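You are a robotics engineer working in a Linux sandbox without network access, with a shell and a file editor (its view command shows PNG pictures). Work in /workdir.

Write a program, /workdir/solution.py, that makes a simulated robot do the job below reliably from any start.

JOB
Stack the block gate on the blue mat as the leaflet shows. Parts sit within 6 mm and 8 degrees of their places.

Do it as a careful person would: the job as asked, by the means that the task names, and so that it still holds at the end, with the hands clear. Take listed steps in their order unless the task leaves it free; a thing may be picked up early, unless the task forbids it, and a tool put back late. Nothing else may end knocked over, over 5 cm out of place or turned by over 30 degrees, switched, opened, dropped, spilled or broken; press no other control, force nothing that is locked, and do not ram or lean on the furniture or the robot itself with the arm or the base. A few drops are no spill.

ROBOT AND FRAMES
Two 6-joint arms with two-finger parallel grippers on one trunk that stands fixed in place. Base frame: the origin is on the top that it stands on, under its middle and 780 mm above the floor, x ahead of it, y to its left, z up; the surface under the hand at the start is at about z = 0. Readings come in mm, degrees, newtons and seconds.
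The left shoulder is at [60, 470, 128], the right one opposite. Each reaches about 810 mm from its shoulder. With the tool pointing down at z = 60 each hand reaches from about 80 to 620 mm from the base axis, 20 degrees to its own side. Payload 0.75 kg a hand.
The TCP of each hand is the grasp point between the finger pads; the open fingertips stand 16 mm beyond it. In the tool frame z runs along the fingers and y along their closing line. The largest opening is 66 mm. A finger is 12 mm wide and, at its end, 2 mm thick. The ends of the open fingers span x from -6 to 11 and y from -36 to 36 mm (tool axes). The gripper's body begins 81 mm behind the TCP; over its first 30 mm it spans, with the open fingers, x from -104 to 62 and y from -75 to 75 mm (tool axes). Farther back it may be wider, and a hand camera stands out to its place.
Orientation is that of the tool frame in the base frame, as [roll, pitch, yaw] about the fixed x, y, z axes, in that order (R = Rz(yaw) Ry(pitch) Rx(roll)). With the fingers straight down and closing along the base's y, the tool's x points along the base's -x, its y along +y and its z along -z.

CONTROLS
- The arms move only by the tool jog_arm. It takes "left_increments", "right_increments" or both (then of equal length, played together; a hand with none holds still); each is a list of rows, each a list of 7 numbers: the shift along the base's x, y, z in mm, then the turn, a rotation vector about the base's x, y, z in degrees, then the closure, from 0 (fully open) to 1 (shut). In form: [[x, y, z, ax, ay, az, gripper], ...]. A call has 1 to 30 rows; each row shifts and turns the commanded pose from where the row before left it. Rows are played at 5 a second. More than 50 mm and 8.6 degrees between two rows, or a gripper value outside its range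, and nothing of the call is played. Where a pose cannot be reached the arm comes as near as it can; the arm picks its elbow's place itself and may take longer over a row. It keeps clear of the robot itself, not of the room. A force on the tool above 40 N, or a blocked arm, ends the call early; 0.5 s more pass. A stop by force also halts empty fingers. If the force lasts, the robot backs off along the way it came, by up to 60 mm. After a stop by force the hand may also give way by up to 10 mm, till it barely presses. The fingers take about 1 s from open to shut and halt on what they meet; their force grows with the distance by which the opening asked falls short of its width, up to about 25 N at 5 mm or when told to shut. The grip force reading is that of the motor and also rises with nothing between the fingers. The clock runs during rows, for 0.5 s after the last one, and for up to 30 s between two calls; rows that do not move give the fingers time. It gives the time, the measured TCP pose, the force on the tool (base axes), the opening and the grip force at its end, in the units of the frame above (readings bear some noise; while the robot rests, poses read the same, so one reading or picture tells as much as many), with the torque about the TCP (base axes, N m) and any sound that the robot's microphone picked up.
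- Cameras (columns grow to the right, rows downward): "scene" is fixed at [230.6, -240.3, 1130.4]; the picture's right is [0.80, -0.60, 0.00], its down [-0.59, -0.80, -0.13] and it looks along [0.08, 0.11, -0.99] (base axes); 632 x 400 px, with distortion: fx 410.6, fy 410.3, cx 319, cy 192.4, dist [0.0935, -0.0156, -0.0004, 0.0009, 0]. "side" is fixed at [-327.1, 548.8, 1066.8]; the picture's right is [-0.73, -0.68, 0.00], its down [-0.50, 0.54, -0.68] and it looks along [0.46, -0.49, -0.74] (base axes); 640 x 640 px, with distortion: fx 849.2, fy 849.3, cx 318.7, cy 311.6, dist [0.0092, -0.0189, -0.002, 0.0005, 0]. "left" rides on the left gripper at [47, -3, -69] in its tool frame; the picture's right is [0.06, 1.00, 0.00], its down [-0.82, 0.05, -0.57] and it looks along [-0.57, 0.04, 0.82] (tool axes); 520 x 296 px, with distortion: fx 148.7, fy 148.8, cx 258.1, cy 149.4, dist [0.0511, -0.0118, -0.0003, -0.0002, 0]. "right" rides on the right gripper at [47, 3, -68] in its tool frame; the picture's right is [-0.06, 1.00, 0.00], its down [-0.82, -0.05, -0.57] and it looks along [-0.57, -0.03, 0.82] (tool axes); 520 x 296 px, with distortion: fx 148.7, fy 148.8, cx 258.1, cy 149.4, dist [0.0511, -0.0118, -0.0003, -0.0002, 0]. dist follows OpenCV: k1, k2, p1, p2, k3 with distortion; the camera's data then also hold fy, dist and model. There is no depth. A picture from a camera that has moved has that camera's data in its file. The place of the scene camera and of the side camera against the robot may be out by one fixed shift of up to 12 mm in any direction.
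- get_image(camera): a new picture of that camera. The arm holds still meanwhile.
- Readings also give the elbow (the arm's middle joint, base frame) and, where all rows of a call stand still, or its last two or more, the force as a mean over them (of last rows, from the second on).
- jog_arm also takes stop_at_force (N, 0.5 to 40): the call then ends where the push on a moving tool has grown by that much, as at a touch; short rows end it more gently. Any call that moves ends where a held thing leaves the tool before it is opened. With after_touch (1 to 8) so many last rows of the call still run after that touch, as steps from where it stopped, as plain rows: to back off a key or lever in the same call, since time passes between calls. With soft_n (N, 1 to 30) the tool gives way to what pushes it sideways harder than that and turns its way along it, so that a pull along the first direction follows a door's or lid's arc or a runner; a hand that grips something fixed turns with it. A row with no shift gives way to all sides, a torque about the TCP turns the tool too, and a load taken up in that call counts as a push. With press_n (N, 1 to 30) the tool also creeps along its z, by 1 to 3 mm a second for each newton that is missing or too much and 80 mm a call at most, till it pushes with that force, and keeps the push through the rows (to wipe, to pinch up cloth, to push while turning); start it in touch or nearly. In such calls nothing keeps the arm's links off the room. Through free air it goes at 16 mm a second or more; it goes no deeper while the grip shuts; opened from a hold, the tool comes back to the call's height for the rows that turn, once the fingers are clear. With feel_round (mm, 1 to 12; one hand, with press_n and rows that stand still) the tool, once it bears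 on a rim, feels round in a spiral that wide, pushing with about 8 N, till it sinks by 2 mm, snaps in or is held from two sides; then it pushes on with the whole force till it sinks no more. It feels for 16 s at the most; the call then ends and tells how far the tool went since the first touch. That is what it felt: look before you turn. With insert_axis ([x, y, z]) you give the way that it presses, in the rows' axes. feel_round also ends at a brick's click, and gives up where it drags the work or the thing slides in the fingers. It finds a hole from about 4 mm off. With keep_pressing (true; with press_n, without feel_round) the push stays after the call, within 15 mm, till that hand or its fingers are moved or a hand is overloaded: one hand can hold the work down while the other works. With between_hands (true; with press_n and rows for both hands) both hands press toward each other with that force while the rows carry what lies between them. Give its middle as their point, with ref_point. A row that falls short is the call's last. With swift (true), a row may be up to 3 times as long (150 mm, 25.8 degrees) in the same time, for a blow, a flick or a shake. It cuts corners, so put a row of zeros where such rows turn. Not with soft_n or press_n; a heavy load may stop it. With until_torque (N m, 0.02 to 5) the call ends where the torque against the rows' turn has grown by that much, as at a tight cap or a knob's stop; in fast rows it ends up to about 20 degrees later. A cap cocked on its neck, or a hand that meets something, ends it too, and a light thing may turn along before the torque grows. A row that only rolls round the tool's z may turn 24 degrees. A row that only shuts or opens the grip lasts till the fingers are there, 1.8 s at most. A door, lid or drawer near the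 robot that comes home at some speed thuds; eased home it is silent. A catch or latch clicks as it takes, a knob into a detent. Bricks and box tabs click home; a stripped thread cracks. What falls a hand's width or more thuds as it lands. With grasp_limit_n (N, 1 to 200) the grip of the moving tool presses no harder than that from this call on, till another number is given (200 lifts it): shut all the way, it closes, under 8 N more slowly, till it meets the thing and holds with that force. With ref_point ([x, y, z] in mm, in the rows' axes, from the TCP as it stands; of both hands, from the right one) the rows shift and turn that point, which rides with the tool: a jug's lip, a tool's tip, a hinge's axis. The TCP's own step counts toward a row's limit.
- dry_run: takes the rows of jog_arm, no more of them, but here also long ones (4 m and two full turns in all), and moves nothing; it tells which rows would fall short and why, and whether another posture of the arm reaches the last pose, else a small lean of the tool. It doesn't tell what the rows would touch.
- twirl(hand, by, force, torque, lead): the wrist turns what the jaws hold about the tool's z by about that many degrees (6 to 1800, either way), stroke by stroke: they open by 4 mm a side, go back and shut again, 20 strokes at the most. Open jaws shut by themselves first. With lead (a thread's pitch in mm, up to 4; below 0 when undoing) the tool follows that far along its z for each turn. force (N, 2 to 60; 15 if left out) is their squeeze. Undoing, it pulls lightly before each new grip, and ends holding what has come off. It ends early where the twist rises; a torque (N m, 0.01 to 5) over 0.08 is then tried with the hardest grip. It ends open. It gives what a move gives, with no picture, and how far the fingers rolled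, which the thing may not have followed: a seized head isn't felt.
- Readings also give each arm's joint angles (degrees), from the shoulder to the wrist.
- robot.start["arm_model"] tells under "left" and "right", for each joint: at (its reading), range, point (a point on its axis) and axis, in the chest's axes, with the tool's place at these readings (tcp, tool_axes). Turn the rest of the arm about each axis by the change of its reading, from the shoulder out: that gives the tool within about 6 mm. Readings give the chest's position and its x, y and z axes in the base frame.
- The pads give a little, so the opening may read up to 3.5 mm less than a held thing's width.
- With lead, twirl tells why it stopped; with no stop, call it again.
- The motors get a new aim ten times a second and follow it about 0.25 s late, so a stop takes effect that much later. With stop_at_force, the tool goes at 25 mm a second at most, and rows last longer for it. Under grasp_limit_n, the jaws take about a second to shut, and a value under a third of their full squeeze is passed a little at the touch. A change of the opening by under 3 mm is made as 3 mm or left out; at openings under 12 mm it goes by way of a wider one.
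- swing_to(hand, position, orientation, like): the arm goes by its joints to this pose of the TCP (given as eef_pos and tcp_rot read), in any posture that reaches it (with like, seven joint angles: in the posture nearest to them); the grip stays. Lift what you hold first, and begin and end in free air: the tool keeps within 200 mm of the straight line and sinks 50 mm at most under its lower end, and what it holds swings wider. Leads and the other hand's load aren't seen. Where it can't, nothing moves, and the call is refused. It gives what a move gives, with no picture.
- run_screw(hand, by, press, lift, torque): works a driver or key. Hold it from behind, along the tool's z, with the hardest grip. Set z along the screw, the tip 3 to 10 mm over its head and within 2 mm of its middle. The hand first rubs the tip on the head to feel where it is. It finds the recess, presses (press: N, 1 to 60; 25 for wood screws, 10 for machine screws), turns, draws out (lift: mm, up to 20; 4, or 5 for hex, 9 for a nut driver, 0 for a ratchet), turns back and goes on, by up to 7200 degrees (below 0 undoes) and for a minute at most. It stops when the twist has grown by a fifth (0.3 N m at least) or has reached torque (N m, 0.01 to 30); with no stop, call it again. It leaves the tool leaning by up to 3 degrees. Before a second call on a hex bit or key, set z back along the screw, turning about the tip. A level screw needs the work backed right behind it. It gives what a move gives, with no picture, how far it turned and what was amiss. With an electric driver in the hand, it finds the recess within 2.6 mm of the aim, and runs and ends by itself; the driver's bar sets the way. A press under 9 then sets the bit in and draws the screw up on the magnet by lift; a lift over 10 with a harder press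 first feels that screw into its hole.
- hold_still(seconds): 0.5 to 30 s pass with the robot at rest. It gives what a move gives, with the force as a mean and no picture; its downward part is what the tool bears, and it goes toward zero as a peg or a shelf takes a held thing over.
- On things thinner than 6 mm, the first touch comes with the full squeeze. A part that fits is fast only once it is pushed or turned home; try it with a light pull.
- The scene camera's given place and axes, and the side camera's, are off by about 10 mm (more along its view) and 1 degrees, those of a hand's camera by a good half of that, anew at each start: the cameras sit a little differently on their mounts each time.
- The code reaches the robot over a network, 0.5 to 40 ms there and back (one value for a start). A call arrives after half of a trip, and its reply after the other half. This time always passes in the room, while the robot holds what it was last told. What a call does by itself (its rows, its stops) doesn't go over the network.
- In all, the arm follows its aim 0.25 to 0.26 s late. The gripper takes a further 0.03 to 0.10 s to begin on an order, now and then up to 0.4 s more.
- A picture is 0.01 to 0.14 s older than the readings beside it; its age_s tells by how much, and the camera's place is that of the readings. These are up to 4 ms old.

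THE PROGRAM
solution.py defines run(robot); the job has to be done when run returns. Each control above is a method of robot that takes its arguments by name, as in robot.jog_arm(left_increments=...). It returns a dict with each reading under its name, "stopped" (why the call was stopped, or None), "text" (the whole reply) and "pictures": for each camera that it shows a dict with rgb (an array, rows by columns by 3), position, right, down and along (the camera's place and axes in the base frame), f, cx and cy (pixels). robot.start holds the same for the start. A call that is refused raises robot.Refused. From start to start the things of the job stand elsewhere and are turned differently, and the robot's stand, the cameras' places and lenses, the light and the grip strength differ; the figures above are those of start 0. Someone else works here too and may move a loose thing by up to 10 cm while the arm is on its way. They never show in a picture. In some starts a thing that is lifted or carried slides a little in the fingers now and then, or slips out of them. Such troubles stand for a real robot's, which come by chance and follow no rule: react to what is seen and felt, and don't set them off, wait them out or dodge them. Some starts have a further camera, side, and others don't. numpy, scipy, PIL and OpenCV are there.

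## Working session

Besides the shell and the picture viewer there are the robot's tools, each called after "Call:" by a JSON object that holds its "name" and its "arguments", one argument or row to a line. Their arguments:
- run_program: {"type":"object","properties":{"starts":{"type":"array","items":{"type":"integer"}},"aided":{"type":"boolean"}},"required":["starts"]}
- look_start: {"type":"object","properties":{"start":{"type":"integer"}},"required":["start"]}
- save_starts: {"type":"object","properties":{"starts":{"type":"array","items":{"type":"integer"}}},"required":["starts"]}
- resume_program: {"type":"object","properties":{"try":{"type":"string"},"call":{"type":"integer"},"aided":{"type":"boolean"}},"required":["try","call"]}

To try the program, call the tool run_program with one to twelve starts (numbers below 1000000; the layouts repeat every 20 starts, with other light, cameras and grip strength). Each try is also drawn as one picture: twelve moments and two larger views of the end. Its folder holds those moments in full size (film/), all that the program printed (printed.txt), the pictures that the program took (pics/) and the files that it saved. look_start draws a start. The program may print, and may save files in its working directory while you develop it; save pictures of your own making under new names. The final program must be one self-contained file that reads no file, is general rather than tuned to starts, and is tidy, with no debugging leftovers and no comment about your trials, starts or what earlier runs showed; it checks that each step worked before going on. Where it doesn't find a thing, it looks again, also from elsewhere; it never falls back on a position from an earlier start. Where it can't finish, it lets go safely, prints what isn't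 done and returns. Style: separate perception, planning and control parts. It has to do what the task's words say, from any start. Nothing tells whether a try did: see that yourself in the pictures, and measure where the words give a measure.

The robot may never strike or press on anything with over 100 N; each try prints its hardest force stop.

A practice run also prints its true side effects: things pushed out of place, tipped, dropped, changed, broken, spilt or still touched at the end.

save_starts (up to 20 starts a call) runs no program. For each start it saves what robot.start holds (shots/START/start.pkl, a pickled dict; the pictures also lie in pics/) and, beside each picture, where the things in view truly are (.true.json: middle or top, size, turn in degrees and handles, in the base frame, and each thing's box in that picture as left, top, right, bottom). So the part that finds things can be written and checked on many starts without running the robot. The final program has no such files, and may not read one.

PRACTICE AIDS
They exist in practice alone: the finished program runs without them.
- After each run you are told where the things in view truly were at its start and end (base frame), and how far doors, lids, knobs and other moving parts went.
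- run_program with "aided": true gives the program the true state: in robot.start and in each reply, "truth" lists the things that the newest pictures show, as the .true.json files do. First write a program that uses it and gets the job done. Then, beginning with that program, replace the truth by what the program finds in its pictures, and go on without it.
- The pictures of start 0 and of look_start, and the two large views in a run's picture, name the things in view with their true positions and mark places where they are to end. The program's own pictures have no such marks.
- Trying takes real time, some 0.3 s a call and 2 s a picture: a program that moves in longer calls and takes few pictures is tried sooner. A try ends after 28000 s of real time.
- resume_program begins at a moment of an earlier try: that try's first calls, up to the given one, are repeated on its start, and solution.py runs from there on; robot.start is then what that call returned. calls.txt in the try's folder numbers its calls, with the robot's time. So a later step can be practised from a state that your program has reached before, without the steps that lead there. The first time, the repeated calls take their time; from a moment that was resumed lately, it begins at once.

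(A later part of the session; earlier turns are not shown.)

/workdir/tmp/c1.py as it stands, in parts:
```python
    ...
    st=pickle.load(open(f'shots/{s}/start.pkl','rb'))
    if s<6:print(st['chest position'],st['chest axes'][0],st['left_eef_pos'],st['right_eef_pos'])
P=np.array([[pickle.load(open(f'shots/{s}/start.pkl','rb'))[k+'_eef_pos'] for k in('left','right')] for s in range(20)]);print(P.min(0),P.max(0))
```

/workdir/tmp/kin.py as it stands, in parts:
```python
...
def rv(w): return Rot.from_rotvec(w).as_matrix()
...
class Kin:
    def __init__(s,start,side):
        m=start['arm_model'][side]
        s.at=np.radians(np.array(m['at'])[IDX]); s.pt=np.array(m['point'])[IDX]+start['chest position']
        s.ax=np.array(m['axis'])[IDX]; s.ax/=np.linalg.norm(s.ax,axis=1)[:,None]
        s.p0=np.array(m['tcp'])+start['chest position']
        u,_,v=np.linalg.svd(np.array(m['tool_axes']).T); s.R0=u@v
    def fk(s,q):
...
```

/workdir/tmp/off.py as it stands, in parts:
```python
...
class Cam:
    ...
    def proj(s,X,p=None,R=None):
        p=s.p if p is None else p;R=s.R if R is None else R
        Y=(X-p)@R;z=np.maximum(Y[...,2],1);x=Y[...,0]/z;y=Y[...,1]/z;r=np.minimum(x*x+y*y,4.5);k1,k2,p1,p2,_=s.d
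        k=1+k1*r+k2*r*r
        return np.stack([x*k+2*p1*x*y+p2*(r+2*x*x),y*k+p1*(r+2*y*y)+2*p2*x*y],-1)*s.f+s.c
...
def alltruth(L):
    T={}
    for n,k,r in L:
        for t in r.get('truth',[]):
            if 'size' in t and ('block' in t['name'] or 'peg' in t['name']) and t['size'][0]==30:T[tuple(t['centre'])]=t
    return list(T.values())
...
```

```bash
mkdir -p /workdir/src; cd /workdir/src; cat > 0_base.py <<'E'
"""Stack the block gate of the leaflet with two arms, guided by the hand cameras.

Perception fits box outlines to the hand pictures and keeps the blocks and the
arms' reading errors in one Kalman filter.  Planning picks the next block, the
grip and the route from that map.  Control drives the soft joints, and looks
again before and after every grasp and every release.

Lengths are in mm, angles in radians, and poses are 4 x 4 matrices.
"""
import itertools
from dataclasses import dataclass

import cv2
import numpy as np
from scipy.linalg import block_diag
from scipy.optimize import least_squares
from scipy.spatial.transform import Rotation

DEG = np.pi / 180

# Half sizes of the shapes as they rest on the mat.
CUBE, UPRIGHT, LYING = (15, 15, 15), (15, 15, 30), (15, 30, 15)

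# The leaflet's steps: colour, shape, height of the middle, places along the row.
LEAFLET = (
    ("green", CUBE, 15, (0,)),
    ("purple", CUBE, 15, (46, -46)),
    ("green", CUBE, 15, (78, -78)),
    ("blue", UPRIGHT, 60, (46, 0, -46)),
    ("red", LYING, 105, (31, -31)),
    ("green", CUBE, 135, (0,)),
    ("purple", CUBE, 135, (46, -46)),
    ("green", CUBE, 165, (0,)),
)


# ================================================================== geometry

def rotation(vector):
    return cv2.Rodrigues(np.array(vector, float))[0]


def make_pose(position=(0, 0, 0), axes=np.eye(3)):
    pose = np.eye(4)
    pose[:3, :3], pose[:3, 3] = axes, position
    return pose


def level_pose(position, yaw):
    return make_pose(position, rotation((0, 0, yaw)))


def nearest_rotation(matrix):
    left, _, right = np.linalg.svd(np.array(matrix, float))
    return left @ right


def transform(pose, points):
    return points @ pose[:3, :3].T + pose[:3, 3]


def nudged(pose, twist):
    """The pose shifted by twist[:3] and turned about its origin by twist[3:]."""
    return make_pose(pose[:3, 3] + twist[:3], rotation(twist[3:]) @ pose[:3, :3])


def shifted(pose, shift):
    return make_pose(pose[:3, 3] + shift, pose[:3, :3])


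def raised(pose, rise):
    return shifted(pose, (0, 0, rise))


def twist_between(start, end):
    turn = cv2.Rodrigues(end[:3, :3] @ start[:3, :3].T)[0].ravel()
    return np.concatenate([end[:3, 3] - start[:3, 3], turn])


def yaw_of(pose):
    return np.arctan2(pose[1, 0], pose[0, 0])


def wrapped(angle, period=2 * np.pi):
    return (angle + period / 2) % period - period / 2


def length(vectors):
    return np.linalg.norm(vectors, axis=-1)


def lattice(*axes):
    return np.stack(np.meshgrid(*axes, indexing="ij"), -1).reshape(-1, len(axes))


class Chain:
    """Kinematics of one arm, with the errors that its readings may have."""

    MOVING = [0, 1, 3, 4, 5, 6]     # the entries of a joint reading that move
    ELBOW, ROLL = 2, 5
    # Spread of the errors: joint offsets, sag, the stand's place, the hand's
    # seat, and a rest that drifts with the posture.
    DRIFT = np.repeat([0.8, 0.25 * DEG], 3)
    SPREAD = np.concatenate([np.repeat([1.0 * DEG, 2.2 * DEG, 0.8 * DEG, 3.0], 3),
                             np.repeat([1.0, 0.5 * DEG], 3), DRIFT])

    def __init__(self, start, side):
        model = start["arm_model"][side]
        chest = make_pose(start["chest position"], nearest_rotation(start["chest axes"]).T)
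        axes = np.array(model["axis"])[self.MOVING] @ chest[:3, :3].T
        self.axes = axes / length(axes)[:, None]
        self.points = transform(chest, np.array(model["point"])[self.MOVING])
        self.zero = np.array(model["at"])[self.MOVING] * DEG
        self.tool = chest @ make_pose(model["tcp"], nearest_rotation(model["tool_axes"]).T)
        self.limits = np.array(model["range"])[self.MOVING].T * DEG + [[4 * DEG], [-4 * DEG]]
        self.limits[0, self.ELBOW] = 28 * DEG
        self.shoulder = self.points[1]
        self.errors = np.zeros(len(self.SPREAD))

    def nominal(self, joints):
        """The tool pose that these joint readings stand for, and its Jacobian."""
        moved, axes, points = np.eye(4), [], []
        for axis, point, angle in zip(self.axes, self.points, joints - self.zero):
            axes.append(moved[:3, :3] @ axis)
            points.append(transform(moved, point))
            turn = rotation(axis * angle)
            moved = moved @ make_pose(point - turn @ point, turn)
        tool = moved @ self.tool
        return tool, np.vstack([np.cross(axes, tool[:3, 3] - points).T, np.transpose(axes)])

    def sensitivity(self, joints):
        """The nominal pose, and the twist that each error adds to it."""
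        tool, jacobian = self.nominal(joints)
        sag = (jacobian * jacobian[2] / 400)[:, [1, 2, 4]]
        seat = np.kron(np.eye(2), tool[:3, :3])
        return tool, np.hstack([jacobian, sag, np.eye(6, 3), seat, np.eye(6)])

    def actual(self, joints):
        tool, sensitivity = self.sensitivity(joints)
        return nudged(tool, sensitivity @ self.errors)

    def solve(self, goal, joints):
        """Joint readings near the given ones that bring the hand to the goal, or nearest."""
        weight = np.repeat([1.0, 60.0], 3)
        joints = np.clip(joints, *self.limits)
        for _ in range(25):
            tool, sensitivity = self.sensitivity(joints)
            miss = weight * twist_between(nudged(tool, sensitivity @ self.errors), goal)
            jacobian = sensitivity[:, :6] * weight[:, None]
            step = np.linalg.lstsq(jacobian, miss, rcond=1e-4)[0]
            free = np.clip(joints + 1e-3 * step, *self.limits) == joints + 1e-3 * step
            if not free.all():
                step = np.linalg.lstsq(jacobian * free, miss, rcond=1e-4)[0]
            size = np.abs(step).max()
            joints = np.clip(joints + step / max(1, size / 0.4), *self.limits)
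            if size < 1e-4:
                break
        return joints

    def bearing(self, point):
        return np.arctan2(*(point[:2] - self.shoulder[:2])[::-1])

    def posture(self, goal):
        """Joint readings for a goal, with the elbow up and the wrist least rolled."""
        waist = self.bearing(goal[:3, 3])
        roll = wrapped(waist - np.arctan2(-goal[0, 1], goal[1, 1]))
        return self.solve(goal, np.array([waist, 20 * DEG, 90 * DEG, 0, 70 * DEG, roll]))


E
cat > 1_perception.py <<'E'
# ================================================================ perception

# Red and orange share a tint; their hue tells them apart afterwards.
SHAPES = {"green": (CUBE,), "purple": (CUBE,), "blue": (UPRIGHT, LYING),
          "warm": (LYING, CUBE, UPRIGHT)}


def ramp(value, width):
    return np.clip(value / width + 0.5, 0, 1)


def tint_maps(rgb):
    """For every pixel, how much it looks like each kind of block, and like the mat."""
    smooth = cv2.GaussianBlur(rgb, (0, 0), 0.6)
    bright = smooth.max(-1)
    red, green, blue = np.moveaxis(smooth / (bright[..., None] + 10), -1, 0)
    return {
        "green": ramp(green - blue - 0.04, 0.2) * ramp(green - red - 0.25, 0.2),
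        "purple": (ramp(red - green - 0.22, 0.2) * ramp(blue - green - 0.14, 0.12)
                   * ramp(0.44 - red + blue, 0.12)),
        "warm": ramp(red - blue - 0.38, 0.12) * ramp(red - green - 0.33, 0.12),
        "blue": (ramp(blue - green - np.abs(green - red) - 0.2, 0.2)
                 * ramp(blue - green - 0.3, 0.12) * ramp(165 - bright, 40) * ramp(bright - 20, 10)),
        "mat": (ramp(green - red - 0.1, 0.05) * ramp(blue - green - 0.08, 0.05)
                * ramp(bright - 55, 10) * ramp(0.5 - blue + green, 0.05)),
    }


def sample(image, pixels):
    """The image's values at pixel positions of any shape; zero outside of it."""
    rows = pixels.reshape(len(pixels), -1, 2).astype(np.float32)
    if not rows.size:
        return np.zeros(pixels.shape[:-1] + image.shape[2:], np.float32)
    values = cv2.remap(image, rows, None, cv2.INTER_LINEAR)
    return values.reshape(pixels.shape[:-1] + image.shape[2:])


def outward_normals(pixels, ahead, middles):
    tangents = (ahead - pixels) / np.maximum(length(ahead - pixels), 1e-9)[..., None]
    normals = tangents[..., ::-1] * (1, -1)
    return normals * np.where(((pixels - middles) * normals).sum(-1) < 0, -1, 1)[..., None]


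class Lens:
    def __init__(self, picture):
        self.focal = np.array([picture["f"], picture.get("fy", picture["f"])], float)
        self.centre = np.array([picture["cx"], picture["cy"]], float)
        self.distortion = np.array(picture.get("dist", np.zeros(5)), float)

    def project(self, camera, points):
        """Pixels of the points; those behind the camera land far outside the picture."""
        local = (points - camera[:3, 3]) @ camera[:3, :3]
        depth = np.maximum(local[..., 2], 0.1)
        x, y = local[..., 0] / depth, local[..., 1] / depth
        r2 = np.minimum(x * x + y * y, 4.5)
        k1, k2, p1, p2, k3 = self.distortion
        radial = 1 + r2 * (k1 + r2 * (k2 + r2 * k3))
        return self.centre + self.focal * np.stack(
            [x * radial + 2 * p1 * x * y + p2 * (r2 + 2 * x * x),
             y * radial + 2 * p2 * x * y + p1 * (r2 + 2 * y * y)], -1)

    def point_at_height(self, camera, pixel, height):
        """Where the pixel's ray comes down to that height; None for a shallow ray."""
        flat = ((np.array(pixel, float) - self.centre) / self.focal).reshape(1, 1, 2)
        ray = camera[:3, :3] @ np.append(cv2.undistortPoints(flat, np.eye(3), self.distortion), 1)
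        if ray[2] > -0.55 * length(ray) or camera[2, 3] < height + 40:
            return None
        return camera[:3, 3] + ray * (height - camera[2, 3]) / ray[2]

    def cube_size(self, camera, points):
        """How many pixels a cube's edge spans at these points."""
        return 30 * self.focal[0] / np.maximum((points - camera[:3, 3]) @ camera[:3, 2], 1)


def finger_edges(opening, near_backs, far_backs):
    """Points in the tool frame along each finger's rim, at these distances from its tip."""
    near = [(8.5 + 0.18 * back, opening / 2 + 0.5 * back, 16 - back) for back in near_backs]
    far = [(-1.8 - 0.36 * back, opening / 2 + 0.1 * back, 16 - back) for back in far_backs]
    rim = np.array(near[::-1] + far)
    return np.array([rim, rim * (1, -1, 1)])


def find_mount(pictures, given, opening):
    """The camera's pose in the tool frame, from where the dark fingers appear."""
    lens = Lens(pictures[0])
    bright = np.max([picture["rgb"] for picture in pictures], axis=(0, 3)).astype(np.float32)
    corners = finger_edges(opening, (0, 26), (0, 45))
    shares = np.linspace(0.1, 0.9, 9)[:, None, None, None]
    steps = np.diff(corners, axis=1)
    points = corners[:, :3] + shares * steps
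    pixels = lens.project(given, points)
    normals = outward_normals(pixels, lens.project(given, points + 0.01 * steps),
                              pixels.mean(axis=(0, 2), keepdims=True)).reshape(-1, 2)
    points = points.reshape(-1, 3)

    shifts = lattice(*[np.arange(-24, 25, 2.0)] * 3)
    pixels = lens.project(given, points - shifts[:, None])
    clipped = np.clip(bright, 30, 100)
    contrast = sample(clipped, pixels + 3 * normals) - sample(clipped, pixels - 3 * normals)
    twist = np.append(shifts[contrast.sum(1).argmax()], np.zeros(3))
    spread = np.repeat([8, 0.5 * DEG], 3)
    for reach in (6, 4, 2):
        pixels = lens.project(nudged(given, twist), points)
        offsets = np.arange(-reach - 1, reach + 1.1, 0.25)
        profile = sample(bright, pixels[:, None] + offsets[:, None] * normals[:, None])
        rise = (profile[:, 8:] - profile[:, :-8]) * (profile[:, :-8] < 100)
        edges = pixels + offsets[4:-4][rise.argmax(1), None] * normals

        def misfit(trial):
            across = ((lens.project(nudged(given, trial), points) - edges) * normals).sum(1)
            return np.append(across * (rise.max(1) > 15), trial / spread)

        twist = least_squares(misfit, twist, x_scale=spread, loss="soft_l1").x
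    return nudged(given, twist)


class View:
    """One hand picture, with the state of the arm when it was taken."""

    def __init__(self, picture, arm, joints, opening):
        self.arm, self.joints, self.lens = arm, joints, Lens(picture)
        self.rgb = picture["rgb"].astype(np.float32)
        self.tints = tint_maps(self.rgb)
        fingers = np.zeros(self.rgb.shape[:2], np.uint8)
        for rim in finger_edges(opening, range(0, 50, 7), range(0, 80, 7)):
            rim = self.lens.project(arm.mount, rim)
            aside = np.sign(rim[0, 0] - self.lens.centre[0]) * np.array([1000, 0])
            shape = np.vstack([rim, rim[-1] + (0, 300), rim[-1] + aside + (0, 300), rim[0] + aside])
            cv2.fillPoly(fingers, [shape.round().astype(np.int32)], 1)
        self.whole = np.zeros(fingers.shape, np.float32)
        self.whole[3:-12, 3:-3] = 1
        self.unmasked = self.whole * (1 - cv2.dilate(fingers, np.ones((7, 7), np.uint8)))


@dataclass(eq=False)
class Block:
    tint: str
    half: tuple
    pose: np.ndarray            # in the base frame, or in the tool frame while it is held
    holder: object = None
    hue: float = 0.0
    hue_weight: float = 0.0
    in_sight: bool = False      # confirmed by the newest picture

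    @property
    def colour(self):
        if self.tint != "warm":
            return self.tint
        return "red" if self.half == LYING and self.hue < 0.115 else "other"

    @property
    def middle(self):
        return self.pose[:3, 3]

    @property
    def top(self):
        return self.pose[2, 3] + self.half[2]

    @property
    def foot(self):
        return self.pose[2, 3] - self.half[2]

    def covers(self, point, margin):
        local = (point - self.middle) @ self.pose[:3, :3]
        return (np.abs(local[:2]) < np.add(self.half[:2], margin)).all()

    def carries(self, other):
        return abs(other.foot - self.top) < 1 and self.covers(other.middle, max(other.half[:2]) - 4)


def unit_box_edges():
    """Sample points on a box's edges, the edges' directions, and their two faces."""
    points, directions, faces = [], [], []
    for axis, first, second in itertools.product(range(3), (-1, 1), (-1, 1)):
        along, one, two = np.roll(np.eye(3), -axis, 0)
        for share in np.linspace(-0.8, 0.8, 10):
            points.append(share * along + first * one + second * two)
            directions.append(along)
            faces.append([first * one, second * two])
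    return np.array(points), np.array(directions), np.array(faces)


class Outline:
    """Sample points on those edges of some boxes that face a camera."""

    POINTS, DIRECTIONS, FACES = unit_box_edges()

    def __init__(self, lens, camera, poses, halves):
        poses, halves = np.array(poses), np.array(halves, float)
        axes, middles = poses[:, :3, :3].transpose(0, 2, 1), poses[:, None, :3, 3]
        local = self.POINTS * halves[:, None]
        to_eye = (camera[:3, 3] - middles) @ poses[:, :3, :3] - local
        facing = np.einsum("bsk,sfk->bsf", to_eye, self.FACES) / length(to_eye)[..., None]
        points = local @ axes + middles
        pixels = lens.project(camera, points)
        ahead = lens.project(camera, points + 0.01 * (self.DIRECTIONS * halves[:, None]) @ axes)
        size = lens.cube_size(camera, middles)
        rim = (facing > 0).sum(-1) == 1
        crease = (facing * size[..., None] > 3).all(-1)
        keep = (rim | crease) & (200 * length(ahead - pixels) > 4) & (size < 200)
        centres = lens.project(camera, middles)
        self.eye, self.poses, self.halves = camera[:3, 3], poses, halves
        self.owner = np.nonzero(keep)[0]
        self.points, self.pixels, self.rim = points[keep], pixels[keep], rim[keep]
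        self.normals = outward_normals(pixels, ahead, centres)[keep]
        self.centres = centres[self.owner, 0]
        self.inset = np.clip(0.07 * size[self.owner], 1.6, 3.5) * self.normals

    def crossings(self):
        """For each point and box: does its sight line cross the box, and before the point?"""
        axes = self.poses[:, :3, :3]
        origin = (self.eye - self.poses[:, None, :3, 3]) @ axes
        rays = (self.points - self.eye) @ axes + 1e-9
        grown = self.halves[:, None] + 1.0
        one, two = (-grown - origin) / rays, (grown - origin) / rays
        entry, leave = np.minimum(one, two).max(-1).T, np.maximum(one, two).min(-1).T
        crosses = (entry < leave) & (leave > 0)
        crosses[np.arange(len(self.owner)), self.owner] = False
        return crosses, crosses & (entry < 1)

    def agreement(self, tint, chosen, shifts=np.zeros((1, 2))):
        """For each shift, how well the chosen points have the tint inside and not outside."""
        pixels = self.pixels[chosen] + shifts[:, None]
        core = sample(tint, pixels + 0.4 * (self.centres - self.pixels)[chosen])
        inside = sample(tint, pixels - self.inset[chosen])
        outside = sample(tint, pixels + self.inset[chosen])
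        return inside * (1 - outside) * (0.5 + 0.5 * core)


class Sighting(Outline):
    """How the blocks of the map ought to look in a view, given a correction of the map."""

    def __init__(self, scene, view, correction):
        arm, self.view, self.blocks = view.arm, view, list(scene.blocks)
        self.columns = scene.columns(arm)
        tool, self.sensitivity = arm.chain.sensitivity(view.joints)
        self.hand = nudged(tool, self.sensitivity @ (arm.chain.errors + correction[self.columns]))
        self.camera = self.hand @ arm.mount
        self.size, self.first = len(correction), len(correction) - 6 * len(self.blocks)
        poses = [nudged(block.pose, twist) for block, twist
                 in zip(self.blocks, correction[self.first:].reshape(-1, 6))]
        poses = [self.hand @ pose if block.holder else pose
                 for block, pose in zip(self.blocks, poses)]
        super().__init__(view.lens, self.camera, poses, [block.half for block in self.blocks])
        tints = np.array([block.tint for block in self.blocks])
        self.tint = tints[self.owner]
        self.held = np.array([bool(block.holder) for block in self.blocks])[self.owner]
        crosses, hides = self.crossings()
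        in_picture = np.where(self.held, sample(view.whole, self.pixels),
                              sample(view.unmasked, self.pixels)) > 0.99
        self.visible = in_picture & ~hides.any(1) & (length(self.points - self.eye) < 420)
        self.stark = self.rim & ~(crosses & (self.tint[:, None] == tints)).any(1)

    def jacobian(self, chosen, directions):
        """How far the chosen points move along these picture directions, by state."""
        points, owner, held = self.points[chosen], self.owner[chosen], self.held[chosen]
        moved = self.view.lens.project(self.camera, points[:, None] + 0.01 * np.eye(3))
        slope = ((moved - self.pixels[chosen, None]) * directions[..., None, :]).sum(-1) / 0.01
        by_hand = np.hstack([slope, np.cross(points - self.hand[:3, 3], slope)])
        by_block = np.hstack([slope, np.cross(points - self.poses[owner, :3, 3], slope)])
        by_block[held] = by_block[held] @ np.kron(np.eye(2), self.hand[:3, :3])
        rows = np.zeros((len(points), self.size))
        rows[:, self.columns] = -(by_hand * ~held[:, None]) @ self.sensitivity
        np.put_along_axis(rows, self.first + 6 * owner[:, None] + np.arange(6), by_block, 1)
        return rows

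    def tint_at(self, chosen, pixels):
        values = np.zeros(pixels.shape[:-1], np.float32)
        for name in SHAPES:
            own = self.tint[chosen] == name
            if own.any():
                values[own] = sample(self.view.tints[name], pixels[own])
        return values

    def find_edges(self, chosen, reach):
        """Offsets from the chosen points to the picture's edges, and which were found."""
        offsets = np.arange(-np.ceil(reach.max()) - 2.5, np.ceil(reach.max()) + 2.6, 0.5)
        normals = self.normals[chosen, None]
        line = self.pixels[chosen, None] + offsets[:, None] * normals
        tangents = normals[..., ::-1] * (1, -1)
        colours = sum(sample(self.view.rgb, line + side * tangents) for side in (-0.7, 0, 0.7)) / 3
        tint = self.tint_at(chosen, line)
        change = length(colours[:, 5:-3] - colours[:, 3:-5])
        inside, outside = tint[:, 1:-9], tint[:, 9:-1]
        before, at, after = change[:, :-2], change[:, 1:-1], change[:, 2:]
        score = at * inside * np.where(self.stark[chosen, None], 1.1 - outside, outside)
        score *= (at >= before) & (at > after) & (np.abs(offsets[5:-5]) <= reach[:, None])
        best = np.arange(len(score)), score.argmax(1)
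        bend = np.minimum(before[best] - 2 * at[best] + after[best], -1e-6)
        fine = np.clip(0.25 * (before[best] - after[best]) / bend, -0.25, 0.25)
        return offsets[5:-5][best[1]] + fine, score[best] > 4

    def verdict(self, block):
        """The share of the block's rim that is in view, and how well the picture shows it."""
        rim = (self.owner == self.blocks.index(block)) & self.rim
        chosen = rim & self.visible & self.stark
        if chosen.sum() < 6:
            return 0.0, 0.0
        return chosen.sum() / rim.sum(), self.agreement(self.view.tints[block.tint], chosen).mean()


class Scene:
    """The map of the blocks and the arms' errors, kept as one Kalman filter."""

    FOUND = np.array([12, 12, 0, 0, 0, 12 * DEG])
    RELEASED = np.array([3, 3, 0, 0, 0, 4 * DEG])
    TOUCHED = np.array([0.4, 0.4, 0, 0, 0, 0.5 * DEG])
    GRIPPED = np.array([2, 1, 2, 1 * DEG, 3 * DEG, 1 * DEG])
    SLIDING = np.array([2.5, 0.1, 2.5, 0.3 * DEG, 3 * DEG, 0.3 * DEG])

    def __init__(self, arms):
        self.arms, self.blocks = arms, []
        self.covariance = np.diag(np.tile(Chain.SPREAD, len(arms)) ** 2)
        self.last_hand = {}
        self.open_mat = []          # per wide view: where it saw bare mat
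        self.last_loss = None       # where a block was last missed

    def columns(self, thing):
        size = len(Chain.SPREAD)
        if thing in self.arms:
            return size * self.arms.index(thing) + np.arange(size)
        return size * len(self.arms) + 6 * self.blocks.index(thing) + np.arange(6)

    def add(self, block, spread):
        self.blocks.append(block)
        self.covariance = block_diag(self.covariance, np.diag(spread ** 2))

    def remove(self, block):
        columns = self.columns(block)
        self.covariance = np.delete(np.delete(self.covariance, columns, 0), columns, 1)
        self.blocks.remove(block)

    def loosen(self, columns, spread):
        self.covariance[columns, columns] += spread ** 2

    def resting(self, *but):
        return [block for block in self.blocks if not block.holder and block not in but]

    def held_by(self, arm):
        return next((block for block in self.blocks if block.holder is arm), None)

    def is_loaded(self, block):
        return any(block.carries(other) for other in self.resting(block))

    def floor_under(self, point):
        return max([0] + [block.top for block in self.resting() if block.covers(point, 8)])

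    def note_grasp(self, arm, block, pose_in_hand, half):
        self.remove(block)
        block.pose, block.half, block.holder = pose_in_hand, half, arm
        self.add(block, self.GRIPPED)

    def note_release(self, block, pose):
        self.remove(block)
        for other in self.resting():
            if length(other.middle - pose[:3, 3]) < 66:
                self.loosen(self.columns(other), self.TOUCHED)
        block.pose, block.holder = pose, None
        self.add(block, self.RELEASED)

    def note_loss(self, block):
        self.last_loss = (block.holder.pose() if block.holder else block.pose)[:3, 3]
        self.remove(block)

    def take_in(self, view):
        """Correct the map by a picture: refine what it shows, drop what is gone, add what is new."""
        self._let_drift(view)
        if self.blocks:
            correction, information = self._fit(view, self.blocks)
            doubted = self._drop_vanished(Sighting(self, view, correction))
            if doubted and self.blocks:
                trusted = [block for block in self.blocks if block not in doubted]
                correction, information = self._fit(view, trusted)
            if self.blocks:
                self._commit(correction, information)
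        self._discover(view)
        if self.blocks:
            self._confirm(Sighting(self, view, np.zeros(len(self.covariance))))
        if not self.held_by(view.arm):
            mat = (view.tints["mat"] * view.unmasked > 0.5).astype(np.uint8)
            self.open_mat.append((view.arm, view.joints, view.lens, cv2.erode(mat, None)))

    def unproven(self, points):
        """Which of these points no picture has shown to be empty air over the mat."""
        unproven = np.ones(len(points), bool)
        for arm, joints, lens, mat in self.open_mat[::-1]:
            if not unproven.any():
                break
            camera = arm.chain.actual(joints) @ arm.mount
            if length(camera[:2, 3] - points[0, :2]) < 300:
                unproven[unproven] = sample(mat, lens.project(camera, points[unproven])) == 0
        return unproven

    def _let_drift(self, view):
        arm = view.arm
        hand = arm.chain.nominal(view.joints)[0]
        way = twist_between(self.last_hand.get(arm, hand), hand)
        self.last_hand[arm] = hand
        kept = np.exp(-(length(way[:3]) + 100 * length(way[3:]) + 2) / 200)
        columns = self.columns(arm)[-6:]
        arm.chain.errors[-6:] *= kept
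        self.covariance[columns] *= kept
        self.covariance[:, columns] *= kept
        self.loosen(columns, Chain.DRIFT * np.sqrt(1 - kept ** 2))
        if self.held_by(arm):
            self.loosen(self.columns(self.held_by(arm)), self.SLIDING)

    def _posterior(self, information, evidence):
        gain = np.eye(len(information)) + self.covariance @ information
        return np.linalg.solve(gain, self.covariance @ evidence)

    def _first_guess(self, view, blocks):
        """A rough correction, from the picture shift that fits the outlines best."""
        size = len(self.covariance)
        sighting = Sighting(self, view, np.zeros(size))
        usable = sighting.visible & sighting.stark & np.isin(
            sighting.owner, [self.blocks.index(block) for block in blocks])
        information, evidence = np.zeros((size, size)), np.zeros(size)
        for group in (usable & sighting.held, usable & ~sighting.held):
            if group.sum() < 12:
                continue
            rows = np.array([sighting.jacobian(group, axis) for axis in np.eye(2)]).mean(1)
            spread = np.sqrt(((rows @ self.covariance) * rows).sum(1)) + 0.5
            shifts = lattice(*[np.arange(-reach, reach + 1.0) for reach
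                               in np.minimum(np.ceil(3.5 * spread), 35)])
            score = -0.5 * length(shifts / spread) ** 2
            for name in SHAPES:
                own = group & (sighting.tint == name)
                if own.any():
                    score += 3 * sighting.agreement(view.tints[name], own, shifts).sum(1)
            information += rows.T @ rows / 1.5 ** 2
            evidence += rows.T @ shifts[score.argmax()] / 1.5 ** 2
        return self._posterior(information, evidence)

    def _fit(self, view, blocks):
        """The correction that lays these blocks' outlines on the picture's edges."""
        correction = self._first_guess(view, blocks)
        information = np.zeros_like(self.covariance)
        owners = [self.blocks.index(block) for block in blocks]
        for widest in (8, 6, 4, 3, 2, 1.5):
            sighting = Sighting(self, view, correction)
            chosen = sighting.visible & np.isin(sighting.owner, owners)
            if widest > 2:
                chosen &= sighting.stark
            if not chosen.any():
                continue
            rows = sighting.jacobian(chosen, sighting.normals[chosen])
            spread = np.sqrt(np.abs(((rows @ self.covariance) * rows).sum(1)))
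            reach = np.minimum(3 * spread + 1.5, widest)
            offsets, found = sighting.find_edges(chosen, reach)
            wanted = offsets + rows @ correction
            for _ in range(3):
                weights = found / (1 + ((wanted - rows @ correction) / (0.35 * reach)) ** 2)
                information = rows.T @ (rows * weights[:, None])
                correction = self._posterior(information, rows.T @ (weights * wanted))
        return correction, information

    def _commit(self, correction, information):
        for arm in self.arms:
            arm.chain.errors += correction[self.columns(arm)]
        for block in self.blocks:
            block.pose = nudged(block.pose, correction[self.columns(block)])
        covariance = self._posterior(information, np.eye(len(information)))
        self.covariance = (covariance + covariance.T) / 2

    def _drop_vanished(self, sighting):
        """Drop the blocks that are plainly gone; return all that fit the picture badly."""
        doubted = []
        for block in sorted(self.resting(), key=lambda block: -block.top):
            share, score = sighting.verdict(block)
            if share > 0.15 and score < 0.55:
                doubted.append(block)
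                sight_line = block.middle - sighting.eye
                plain = length(sight_line) < 330 and sight_line[2] < -0.55 * length(sight_line)
                if plain and share > 0.35 and score < 0.45 and not self.is_loaded(block):
                    self.note_loss(block)
        return doubted

    def _confirm(self, sighting):
        for block in self.blocks:
            share, score = sighting.verdict(block)
            block.in_sight = share > 0.25 and score > 0.55
            if block.tint == "warm" and share > 0.6 and score > 0.7 and not block.holder:
                top = transform(block.pose, lattice((-0.5, 0, 0.5), (-0.5, 0, 0.5), (1,)) * block.half)
                pixels = sighting.view.lens.project(sighting.camera, top)
                red, green, blue = np.median(sample(sighting.view.rgb, pixels), 0)
                block.hue_weight += 1
                block.hue += ((green - blue) / max(red - blue, 1) - block.hue) / block.hue_weight

    def _discover(self, view):
        """Add a block for each patch of colour that one explains and the map does not."""
        for name, tint in view.tints.items():
            if name not in SHAPES:
                continue
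            tried = np.zeros(tint.shape, np.uint8)
            for _ in range(12):
                camera = view.arm.chain.actual(view.joints) @ view.arm.mount
                fresh = tint * view.unmasked * (1 - self._silhouettes(view, camera, name))
                seed = find_seed(view.lens, camera, fresh, tried)
                if seed is None:
                    break
                guesses = self._guesses(view, camera, name, fresh, seed)
                score, block = max(guesses, key=lambda guess: guess[0], default=(0, None))
                if score > 0.55:
                    self._admit(view, block)

    def _silhouettes(self, view, camera, name):
        mask = np.zeros(view.whole.shape, np.uint8)
        for block in self.blocks:
            pose = view.arm.chain.actual(view.joints) @ block.pose if block.holder else block.pose
            corners = transform(pose, lattice((-1, 1), (-1, 1), (-1, 1)) * block.half)
            if block.tint == name and view.lens.cube_size(camera, corners).max() < 400:
                hull = cv2.convexHull(view.lens.project(camera, corners).round().astype(np.int32))
                cv2.fillConvexPoly(mask, hull, 1)
        return cv2.dilate(mask, None)

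    def _guesses(self, view, camera, name, fresh, seed):
        """The best block of each shape at the seed, on the mat or on other blocks."""
        for half, floor in itertools.product(SHAPES[name], {0, *(b.top for b in self.resting())}):
            start = view.lens.point_at_height(camera, seed, floor + half[2])
            if start is None or floor and not any(
                    block.top == floor and block.covers(start, 25) for block in self.resting()):
                continue
            score, pose = match_box(view.lens, camera, fresh, half, start)
            if self.floor_under(pose[:3, 3]) == floor:
                yield score + 0.03 * (half == UPRIGHT), Block(name, half, pose)

    def _admit(self, view, block):
        self.add(block, self.FOUND)
        correction, information = self._fit(view, [block])
        share, score = Sighting(self, view, correction).verdict(block)
        if share > 0.6 and score > 0.72:
            self._commit(correction, information)
        else:
            self.remove(block)


def find_seed(lens, camera, fresh, tried):
    """The middle of the thickest untried patch that is thick enough for a block."""
    thickness = cv2.distanceTransform((fresh > 0.5).astype(np.uint8), cv2.DIST_L2, 5)
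    while True:
        _, radius, _, pixel = cv2.minMaxLoc(thickness * (1 - tried))
        if radius < 4:
            return None
        cv2.circle(tried, pixel, int(1.6 * radius), 1, -1)
        point = lens.point_at_height(camera, pixel, 15)
        if point is not None and length(point - camera[:3, 3]) < 380:
            if radius > 0.36 * lens.cube_size(camera, point):
                return pixel


def match_box(lens, camera, tint, half, middle):
    """Search the place and yaw near the middle at which a resting box fits the tint best."""
    period = np.pi if half == LYING else np.pi / 2
    yaws = np.arange(0, period, 11.25 * DEG)
    for reach in (0.7, 0.2):
        poses = [level_pose(middle, yaw) for yaw in yaws]
        outline = Outline(lens, camera, poses, [half] * len(poses))
        if not outline.rim.any():
            return 0, poses[0]
        shifts = lattice(*[np.linspace(-reach, reach, 15) * lens.cube_size(camera, middle)] * 2)
        members = outline.owner[outline.rim, None] == np.arange(len(poses))
        scores = outline.agreement(tint, outline.rim, shifts) @ members / np.maximum(members.sum(0), 1)
        shift, turn = np.unravel_index(scores.argmax(), scores.shape)
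        middle = lens.point_at_height(camera, lens.project(camera, middle) + shifts[shift], middle[2])
        if middle is None:
            return 0, poses[0]
        pose = level_pose(middle, yaws[turn])
        yaws = yaws[turn] + np.linspace(-10, 10, 5) * DEG
    return scores.max(), pose


E
cat > ../tmp/p1.py <<'E'
import sys,pickle,time
exec(open('src/0_base.py').read()+open('src/1_perception.py').read())
np.set_printoptions(suppress=True,linewidth=200,precision=1)
sys.path.insert(0,'tmp')
from off import alltruth
class A:
    def __init__(s,st,side):s.chain=Chain(st,side);s.side=side
def draw(scene,v):
    im=cv2.resize(v.rgb.astype(np.uint8)[:,:,::-1],None,fx=1.5,fy=1.5,interpolation=cv2.INTER_CUBIC)
    cs,_=cv2.findContours(v.unmasked.astype(np.uint8),cv2.RETR_LIST,cv2.CHAIN_APPROX_NONE)
    cv2.drawContours(im,[(c*1.5).astype(np.int32) for c in cs],-1,(200,200,200),1)
    if scene.blocks:
        S=Sighting(scene,v,np.zeros(len(scene.covariance)))
        for u in S.pixels[S.visible]:cv2.circle(im,tuple(((u+.5)*1.5).astype(int).tolist()),1,(0,255,255),-1)
    return im
ims=[]
for s in map(int,sys.argv[1:]):
    L=pickle.load(open(f'runs/004_start{s}/log.pkl','rb'));st=L[0][2];T=alltruth(L)
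    arms={k:A(st,k) for k in('left','right')};sc=Scene(list(arms.values()));raw=[]
    for n,k,r in L:
        if 'left_eef_pos' in r:last=r
        if n=='get_image' and k['camera']!='scene':
            side=k['camera'];raw.append((r['pictures'][side],arms[side],np.array(last[side+'_joint angles'])[Chain.MOVING]*DEG,last[side+'_grip_width']))
    for a in arms.values():
        P=[x for x in raw if x[1] is a][:4];p=P[0][0]
        given=np.linalg.inv(a.chain.nominal(P[0][2])[0])@make_pose(p['position'],nearest_rotation([p['right'],p['down'],p['along']]).T)
        a.mount=find_mount([x[0] for x in P],given,P[0][3]);print(s,a.side,a.mount[:3,3])
    line=''
    for i,x in enumerate(raw):
        t=time.time();v=View(*x);n0=list(sc.blocks);sc.take_in(v)
        line+=' %s+%d-%d'%(x[1].side[0],len([b for b in sc.blocks if b not in n0]),len([b for b in n0 if b not in sc.blocks]))
        ims.append(draw(sc,v))
    print(line,'%.1fs'%(time.time()-t))
    E=[]
    for b in sc.blocks:
        t=min(T,key=lambda t:length(np.array(t['centre'])-b.middle));e=b.middle-t['centre'];ey=wrapped(yaw_of(b.pose)-t['yaw']*DEG,np.pi/2)/DEG
        if length(e)<14 and (b.colour in t['name'] or b.colour=='other') and 'peg' not in t['name']:E.append([*e[:2],ey])
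        else:print('  odd',b.colour,b.half,b.middle,t['name'],e)
    E=np.array(E);print('  n',len(E),'mean',E.mean(0),'sd',E.std(0),'hues',np.array([b.hue*100 for b in sc.blocks if b.tint=='warm']),'missing',[(t['name'],t['centre']) for t in T if min(length(np.array(t['centre'])-b.middle) for b in sc.blocks)>14 and 'peg' not in t['name']])
pickle.dump(ims[:28],open('tmp/ims.pkl','wb'))
cv2.imwrite('tmp/a.png',np.vstack([np.hstack(ims[i:i+2]) for i in(0,4,10)]))
E
cd ..; time python3 tmp/p1.py 6 1 3 11 12 15
```

```text
6 left [ 51.35  -0.87 -82.49]
6 right [ 55.1    2.47 -65.53]
 l+4-0 r+5-0 l+2-0 r+2-0 l+0-0 r+1-0 l+0-0 r+1-0 l+0-0 r+1-0 l+1-0 r+0-0 l+0-0 r+0-0 l+0-0 r+1-0 l+0-0 r+0-0 l+0-0 r+0-0 l+0-0 r+0-0 l+0-0 r+0-0 l+0-0 r+0-0 l+0-0 r+0-0 0.1s
  n 18 mean [ 2.57 -0.95 -0.21] sd [1.7  3.94 0.59] hues [ 4.87 23.99 21.91 28.28  3.49 21.62] missing []
1 left [ 43.99  -2.05 -59.65]
1 right [ 44.86   3.15 -70.23]
 l+3-0 r+7-0 l+0-0 r+3-0 l+2-0 r+0-0 l+1-0 r+1-0 l+0-0 r+0-0 l+1-0 r+1-0 l+0-0 r+0-1 l+0-0 r+1-0 l+0-0 r+0-0 l+0-0 r+0-0 l+0-0 r+0-0 l+0-0 r+0-0 l+0-0 r+0-0 l+0-1 r+0-0 0.1s
  odd other (15, 15, 15) [ 707.34 -452.62   15.  ] orange block [107.34  -4.62   0.  ]
  n 17 mean [ 0.52 -0.81  0.6 ] sd [3.63 3.69 0.61] hues [ 2.83 23.4   3.47 20.79 25.71 30.41 20.85] missing [('long blue block', [340.0, 278.0, 30.0])]
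3 left [ 45.57  -4.4  -72.6 ]
3 right [ 43.89  -3.15 -69.87]
 l+4-0 r+7-0 l+1-0 r+2-0 l+0-0 r+0-0 l+0-0 r+0-0 l+0-0 r+1-0 l+1-0 r+1-0 l+0-0 r+1-0 l+0-0 r+0-0 l+0-0 r+0-0 l+0-0 r+0-0 l+0-0 r+0-0 l+0-0 r+0-0 l+0-0 r+0-0 l+0-0 r+1-0 0.1s
  odd other (15, 15, 15) [ 705.22 -451.96   15.  ] orange block [105.22  -3.96   0.  ]
  n 18 mean [-1.77 -2.18  0.28] sd [3.35 3.66 0.5 ] hues [ 5.81 16.67 16.55 23.05 15.32 24.98  4.67] missing []
11 left [ 48.91  -8.09 -83.8 ]
11 right [ 48.45   6.43 -72.84]
 l+5-0 r+6-0 l+0-0 r+2-0 l+1-0 r+0-0 l+0-0 r+1-0 l+0-0 r+1-0 l+1-0 r+0-0 l+0-0 r+1-0 l+0-0 r+1-0 l+0-0 r+0-0 l+0-0 r+0-0 l+0-0 r+0-0 l+0-0 r+0-0 l+0-0 r+0-0 l+0-0 r+0-0 0.2s
  odd other (15, 15, 15) [ 706.18 -458.17   15.  ] orange block [106.18 -10.17   0.  ]
  n 18 mean [ 2.54 -3.19 -0.05] sd [1.12 3.41 0.45] hues [25.68 23.52 27.23 29.88  3.19  4.57 24.26] missing []
12 left [ 40.76  -0.99 -65.3 ]
12 right [ 51.25   2.62 -65.6 ]
 l+5-0 r+6-0 l+2-0 r+2-0 l+0-1 r+1-0 l+0-0 r+1-0 l+0-0 r+0-0 l+1-0 r+0-0 l+0-0 r+0-0 l+0-0 r+2-0 l+0-0 r+0-0 l+0-0 r+0-0 l+0-0 r+0-0 l+0-0 r+0-0 l+0-0 r+0-0 l+0-0 r+0-0 0.1s
  odd other (15, 15, 15) [ 703.78 -453.84   15.  ] orange block [103.78  -5.84   0.  ]
  odd other (15, 15, 15) [ 301.79 -426.36   15.  ] long red block [  1.79 -17.36   0.  ]
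  n 17 mean [0.85 0.12 0.14] sd [1.27 3.61 0.39] hues [ 3.85 23.55 21.77 25.86 28.84  4.03 21.9 ] missing [('long red block', [300.0, -409.0, 15.0])]
15 left [ 43.74   2.82 -68.02]
15 right [ 48.68   7.03 -67.5 ]
 l+6-0 r+6-0 l+0-0 r+3-0 l+0-1 r+0-0 l+0-0 r+1-0 l+0-0 r+0-0 l+1-0 r+1-0 l+0-0 r+0-0 l+1-0 r+1-0 l+0-0 r+0-0 l+0-0 r+0-0 l+0-0 r+0-0 l+0-0 r+0-0 l+0-0 r+0-0 l+0-1 r+0-0 0.1s
  odd other (15, 15, 15) [ 709.46 -450.72   15.  ] orange block [109.46  -2.72  -0.  ]
  n 17 mean [ 2.49 -0.36  0.44] sd [3.41 3.17 0.56] hues [ 6.71 22.44 20.09 24.48 29.47  4.48 19.32] missing [('long blue block', [324.0, 261.0, 30.0])]
real	0m31.550s
user	0m57.509s
sys	0m0.794s
```

```bash
cd /workdir; python3 - <<'E'
s=open('tmp/p1.py').read()
s=s.replace("    if scene.blocks:\n","    if scene.blocks:\n",1).replace("    return im\n","""        for b in scene.blocks:
            sh,sco=S.verdict(b)
            if sh>0:
                u=v.lens.project(S.camera,S.poses[scene.blocks.index(b),:3,3]);cv2.putText(im,'%d/%d'%(sh*10,sco*100),tuple((u*1.5+(14,-10)).astype(int).tolist()),0,.42,(255,255,255),1,cv2.LINE_AA)
    return im
""")
s=s.replace("E.append([*e[:2],ey])","E.append([*e[:2],ey]);print(t['centre'][:2],e[:2].round(1),end=' ')")
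s=s.replace("for i in(0,4,10)","for i in(0,4,26)")
open('tmp/p1.py','w').write(s)
E
python3 tmp/p1.py 15
```

```text
15 left [ 43.74   2.82 -68.02]
15 right [ 48.68   7.03 -67.5 ]
 l+6-0 r+6-0 l+0-0 r+3-0 l+0-1 r+0-0 l+0-0 r+1-0 l+0-0 r+0-0 l+1-0 r+1-0 l+0-0 r+0-0 l+1-0 r+1-0 l+0-0 r+0-0 l+0-0 r+0-0 l+0-0 r+0-0 l+0-0 r+0-0 l+0-0 r+0-0 l+0-1 r+0-0 0.2s
[255.0, 229.0] [-1.5  3.1] [259.0, 294.0] [-2.2  5.3] [326.0, 311.0] [-0.9  6. ] [191.0, 168.0] [-2.3  2.2] [252.0, 184.0] [-1.9  2.9] [532.0, -348.0] [ 6.9 -2.1] [410.0, -313.0] [ 4.8 -2.4] [335.0, -346.0] [ 3.1 -3.5] [400.0, -446.0] [ 5.2 -4.5] [423.0, -156.0] [ 3.  -0.1] [480.0, -174.0] [4.2 0.5] [479.0, -233.0] [ 5.5 -1.5] [500.0, -446.0] [ 6.8 -3.8]   odd other (15, 15, 15) [ 709.46 -450.72   15.  ] orange block [109.46  -2.72  -0.  ]
[301.0, -152.0] [ 2.  -1.2] [238.0, -315.0] [ 1.4 -3.8] [272.0, 2.0] [0.  0.1] [600.0, -448.0] [ 8.3 -3.2]   n 17 mean [ 2.49 -0.36  0.44] sd [3.41 3.17 0.56] hues [ 6.71 22.44 20.09 24.48 29.47  4.48 19.32] missing [('long blue block', [324.0, 261.0, 30.0])]
```

View /workdir/tmp/a.png

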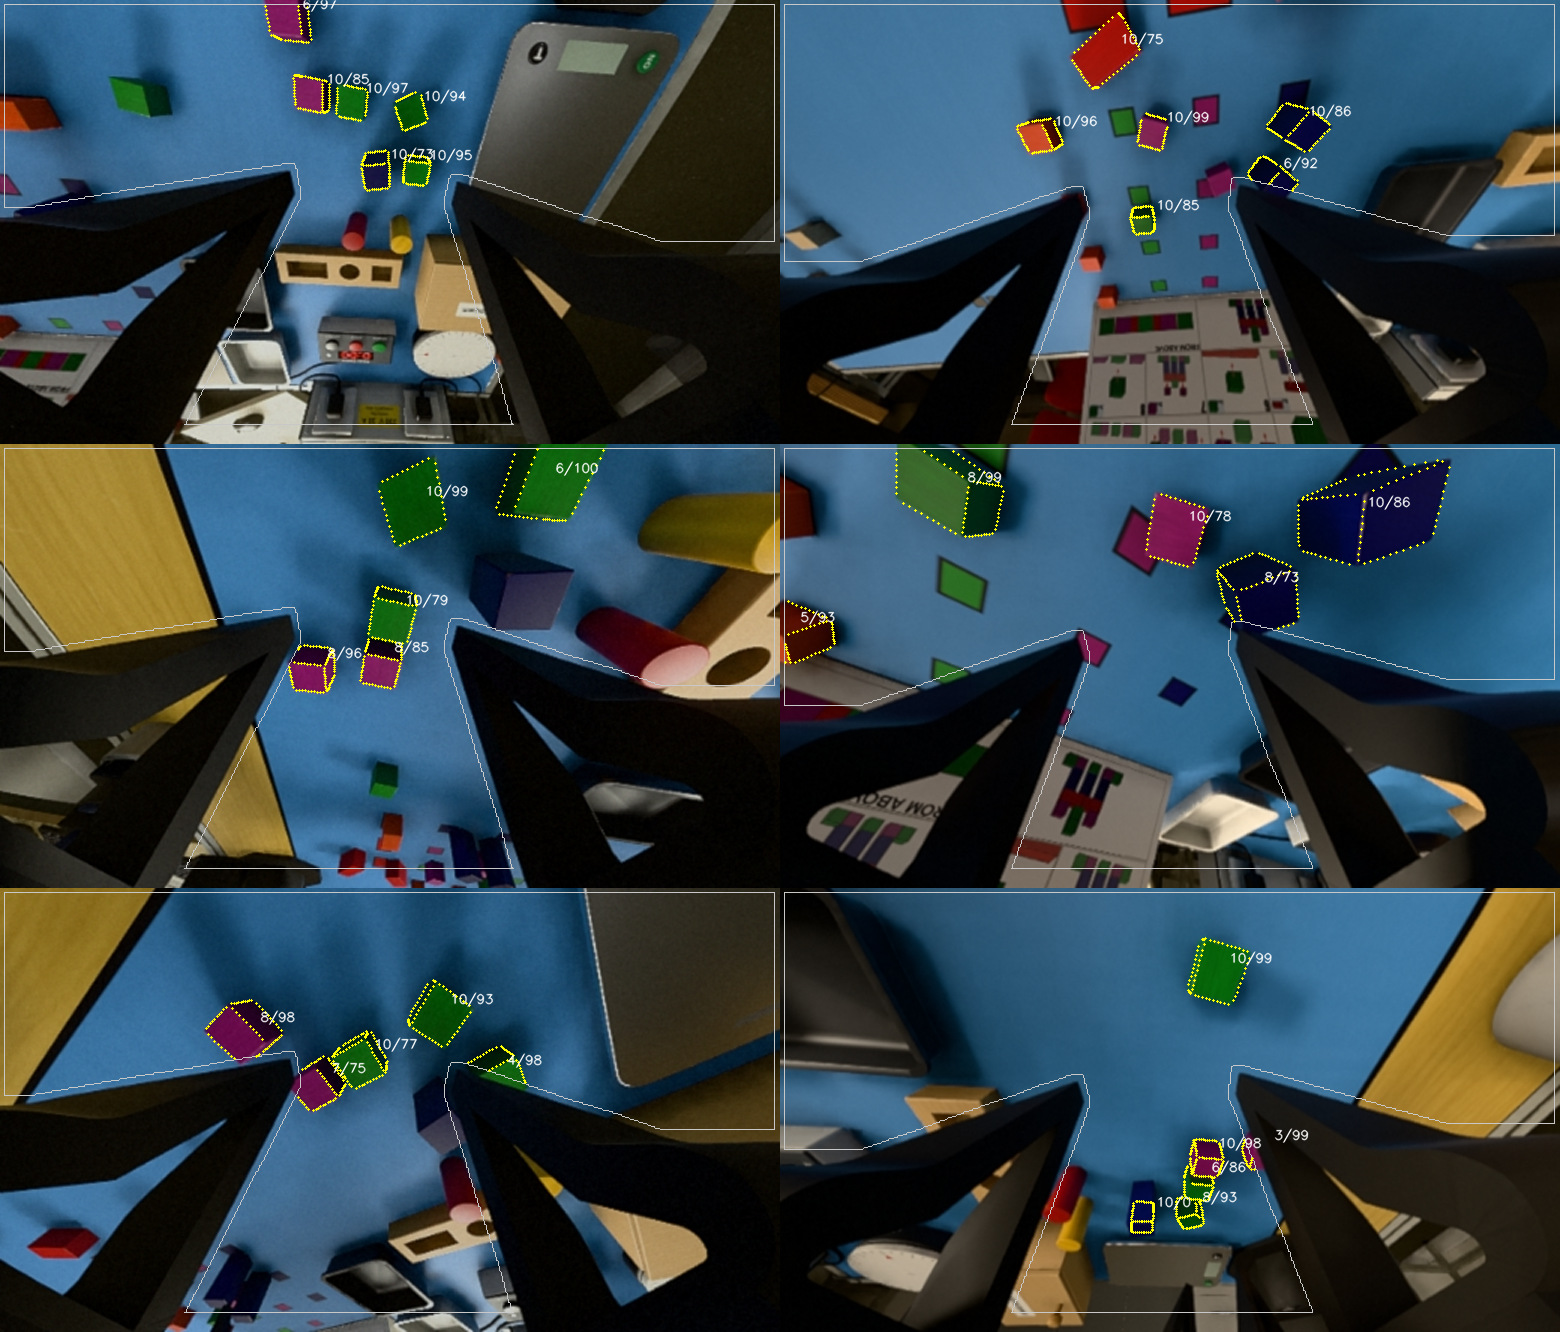

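```bash
cd /workdir; cat > tmp/e1.py <<'E'
import sys;sys.path.insert(0,'tmp')
from off import *
import collections
O=pickle.load(open('tmp/fits.pkl','rb'))
def smp(im,U):return cv2.remap(im,U.astype(np.float32)[:,None],None,cv2.INTER_LINEAR)[:,0]
ALL=[]
for s in O:
  for side in('left','right'):
    A=[];y=[]
    for F in O[s]:
        if F['side']!=side:continue
        cam=F['cam'];ms=F['ms'];b=F['boxes'];p,R=F['p'],F['R']
        S=np.vstack([m[1] for m in ms]);X=np.vstack([b[j][0]+S_[:,:3]@b[j][1].T for j,S_,U,N,n in ms]);U=np.vstack([m[2] for m in ms]);N=np.vstack([m[3] for m in ms])
        f=lambda d:((U-cam.proj(X,p+d[:3],rv(d[3:])@R))*N).sum(1)
        r=f(np.zeros(6));Jm=np.array([(f(e)-r)/e.sum() for e in np.diag([.01]*3+[1e-4]*3)]).T
        if len(ms)<4:continue
        im=cam.rgb.astype(np.float32);ci,co=smp(im,U-2*N),smp(im,U+2*N);d=co-ci
        pol=(d*abs(d)*abs(d)/(co+ci+20)).sum(1)/((d*d).sum(1)+1)
        sil=S[:,5];B=np.c_[sil,sil*cam.f[0]/((X-p)@R)[:,2],sil*pol]
        ok=abs(r)<1.3;Q=np.linalg.qr(Jm[ok])[0];pr=lambda v:v-Q@(Q.T@v)
        A.append(pr(B[ok]));y.append(pr(r[ok]))
    A=np.vstack(A);y=np.concatenate(y);ALL.append((A,y))
    ls=lambda c:np.linalg.lstsq(A[:,c],y,rcond=None)[0]
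    print(s,side,'px',ls([0]),'px,mm',ls([0,1]),'px,mm,pol',ls([0,1,2]),y.std().round(2),(y-A@ls([0,1,2])).std().round(2))
A=np.vstack([a for a,b in ALL]);y=np.concatenate([b for a,b in ALL]);print(ls([0]),ls([1]),ls([0,1]),ls([0,1,2]),ls([1,2]))
# navy and mat colours
C=[]
for s in O:
    for F in O[s]:
        cam=F['cam'];im=cv2.GaussianBlur(cam.rgb,(0,0),.6).astype(np.float32)
        for j,(c,Rb,h) in enumerate(F['boxes']):
            if F['things'][j]=='blue' and np.linalg.norm(c-F['p'])<330:
                u=cam.proj((c+[0,0,30])[None],F['p'],F['R'])
                if 235<u[0,0]<285 and 0<u[0,1]<260 or 0<u[0,0]<520 and 0<u[0,1]<110:C.append(smp(im,u)[0])
C=np.array(C);m=C.max(1)+10;k=(C[:,2]-C[:,1])/m;print(C[np.argsort(k)[:12]].round().tolist())
E
python3 tmp/e1.py
```

```text
1 left px [-0.37] px,mm [-0.18 -0.22] px,mm,pol [ 0.   -0.32 -0.37] 0.38 0.34
1 right px [-0.42] px,mm [-0.21 -0.28] px,mm,pol [ 0.05 -0.38 -0.65] 0.43 0.33
3 left px [-0.37] px,mm [-0.42  0.06] px,mm,pol [-0.16 -0.09 -0.53] 0.41 0.35
3 right px [-0.31] px,mm [-0.19 -0.17] px,mm,pol [ 0.06 -0.36 -0.43] 0.4 0.36
6 left px [-0.37] px,mm [-0.11 -0.36] px,mm,pol [-0.   -0.37 -0.29] 0.37 0.35
6 right px [-0.34] px,mm [-0.15 -0.24] px,mm,pol [ 0.02 -0.32 -0.47] 0.4 0.33
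11 left px [-0.27] px,mm [ 0.05 -0.43] px,mm,pol [ 0.07 -0.43 -0.05] 0.28 0.26
11 right px [-0.24] px,mm [-0.02 -0.29] px,mm,pol [-0.01 -0.3  -0.03] 0.33 0.31
12 left px [-0.33] px,mm [-0.21 -0.15] px,mm,pol [-0.06 -0.22 -0.32] 0.38 0.34
12 right px [-0.32] px,mm [-0.12 -0.25] px,mm,pol [ 0.05 -0.35 -0.35] 0.39 0.34
15 left px [-0.36] px,mm [-0.14 -0.28] px,mm,pol [-0.02 -0.32 -0.3 ] 0.38 0.36
15 right px [-0.36] px,mm [-0.26 -0.12] px,mm,pol [-0.08 -0.24 -0.41] 0.42 0.39
[-0.34] [-0.42] [-0.16 -0.23] [ 0.01 -0.31 -0.36] [-0.3  -0.36]
[[120.0, 113.0, 133.0], [64.0, 60.0, 82.0], [59.0, 54.0, 75.0], [86.0, 80.0, 113.0], [65.0, 68.0, 97.0], [51.0, 49.0, 73.0], [58.0, 61.0, 92.0], [61.0, 62.0, 101.0], [51.0, 46.0, 80.0], [64.0, 59.0, 106.0], [38.0, 34.0, 67.0], [39.0, 35.0, 72.0]]
```

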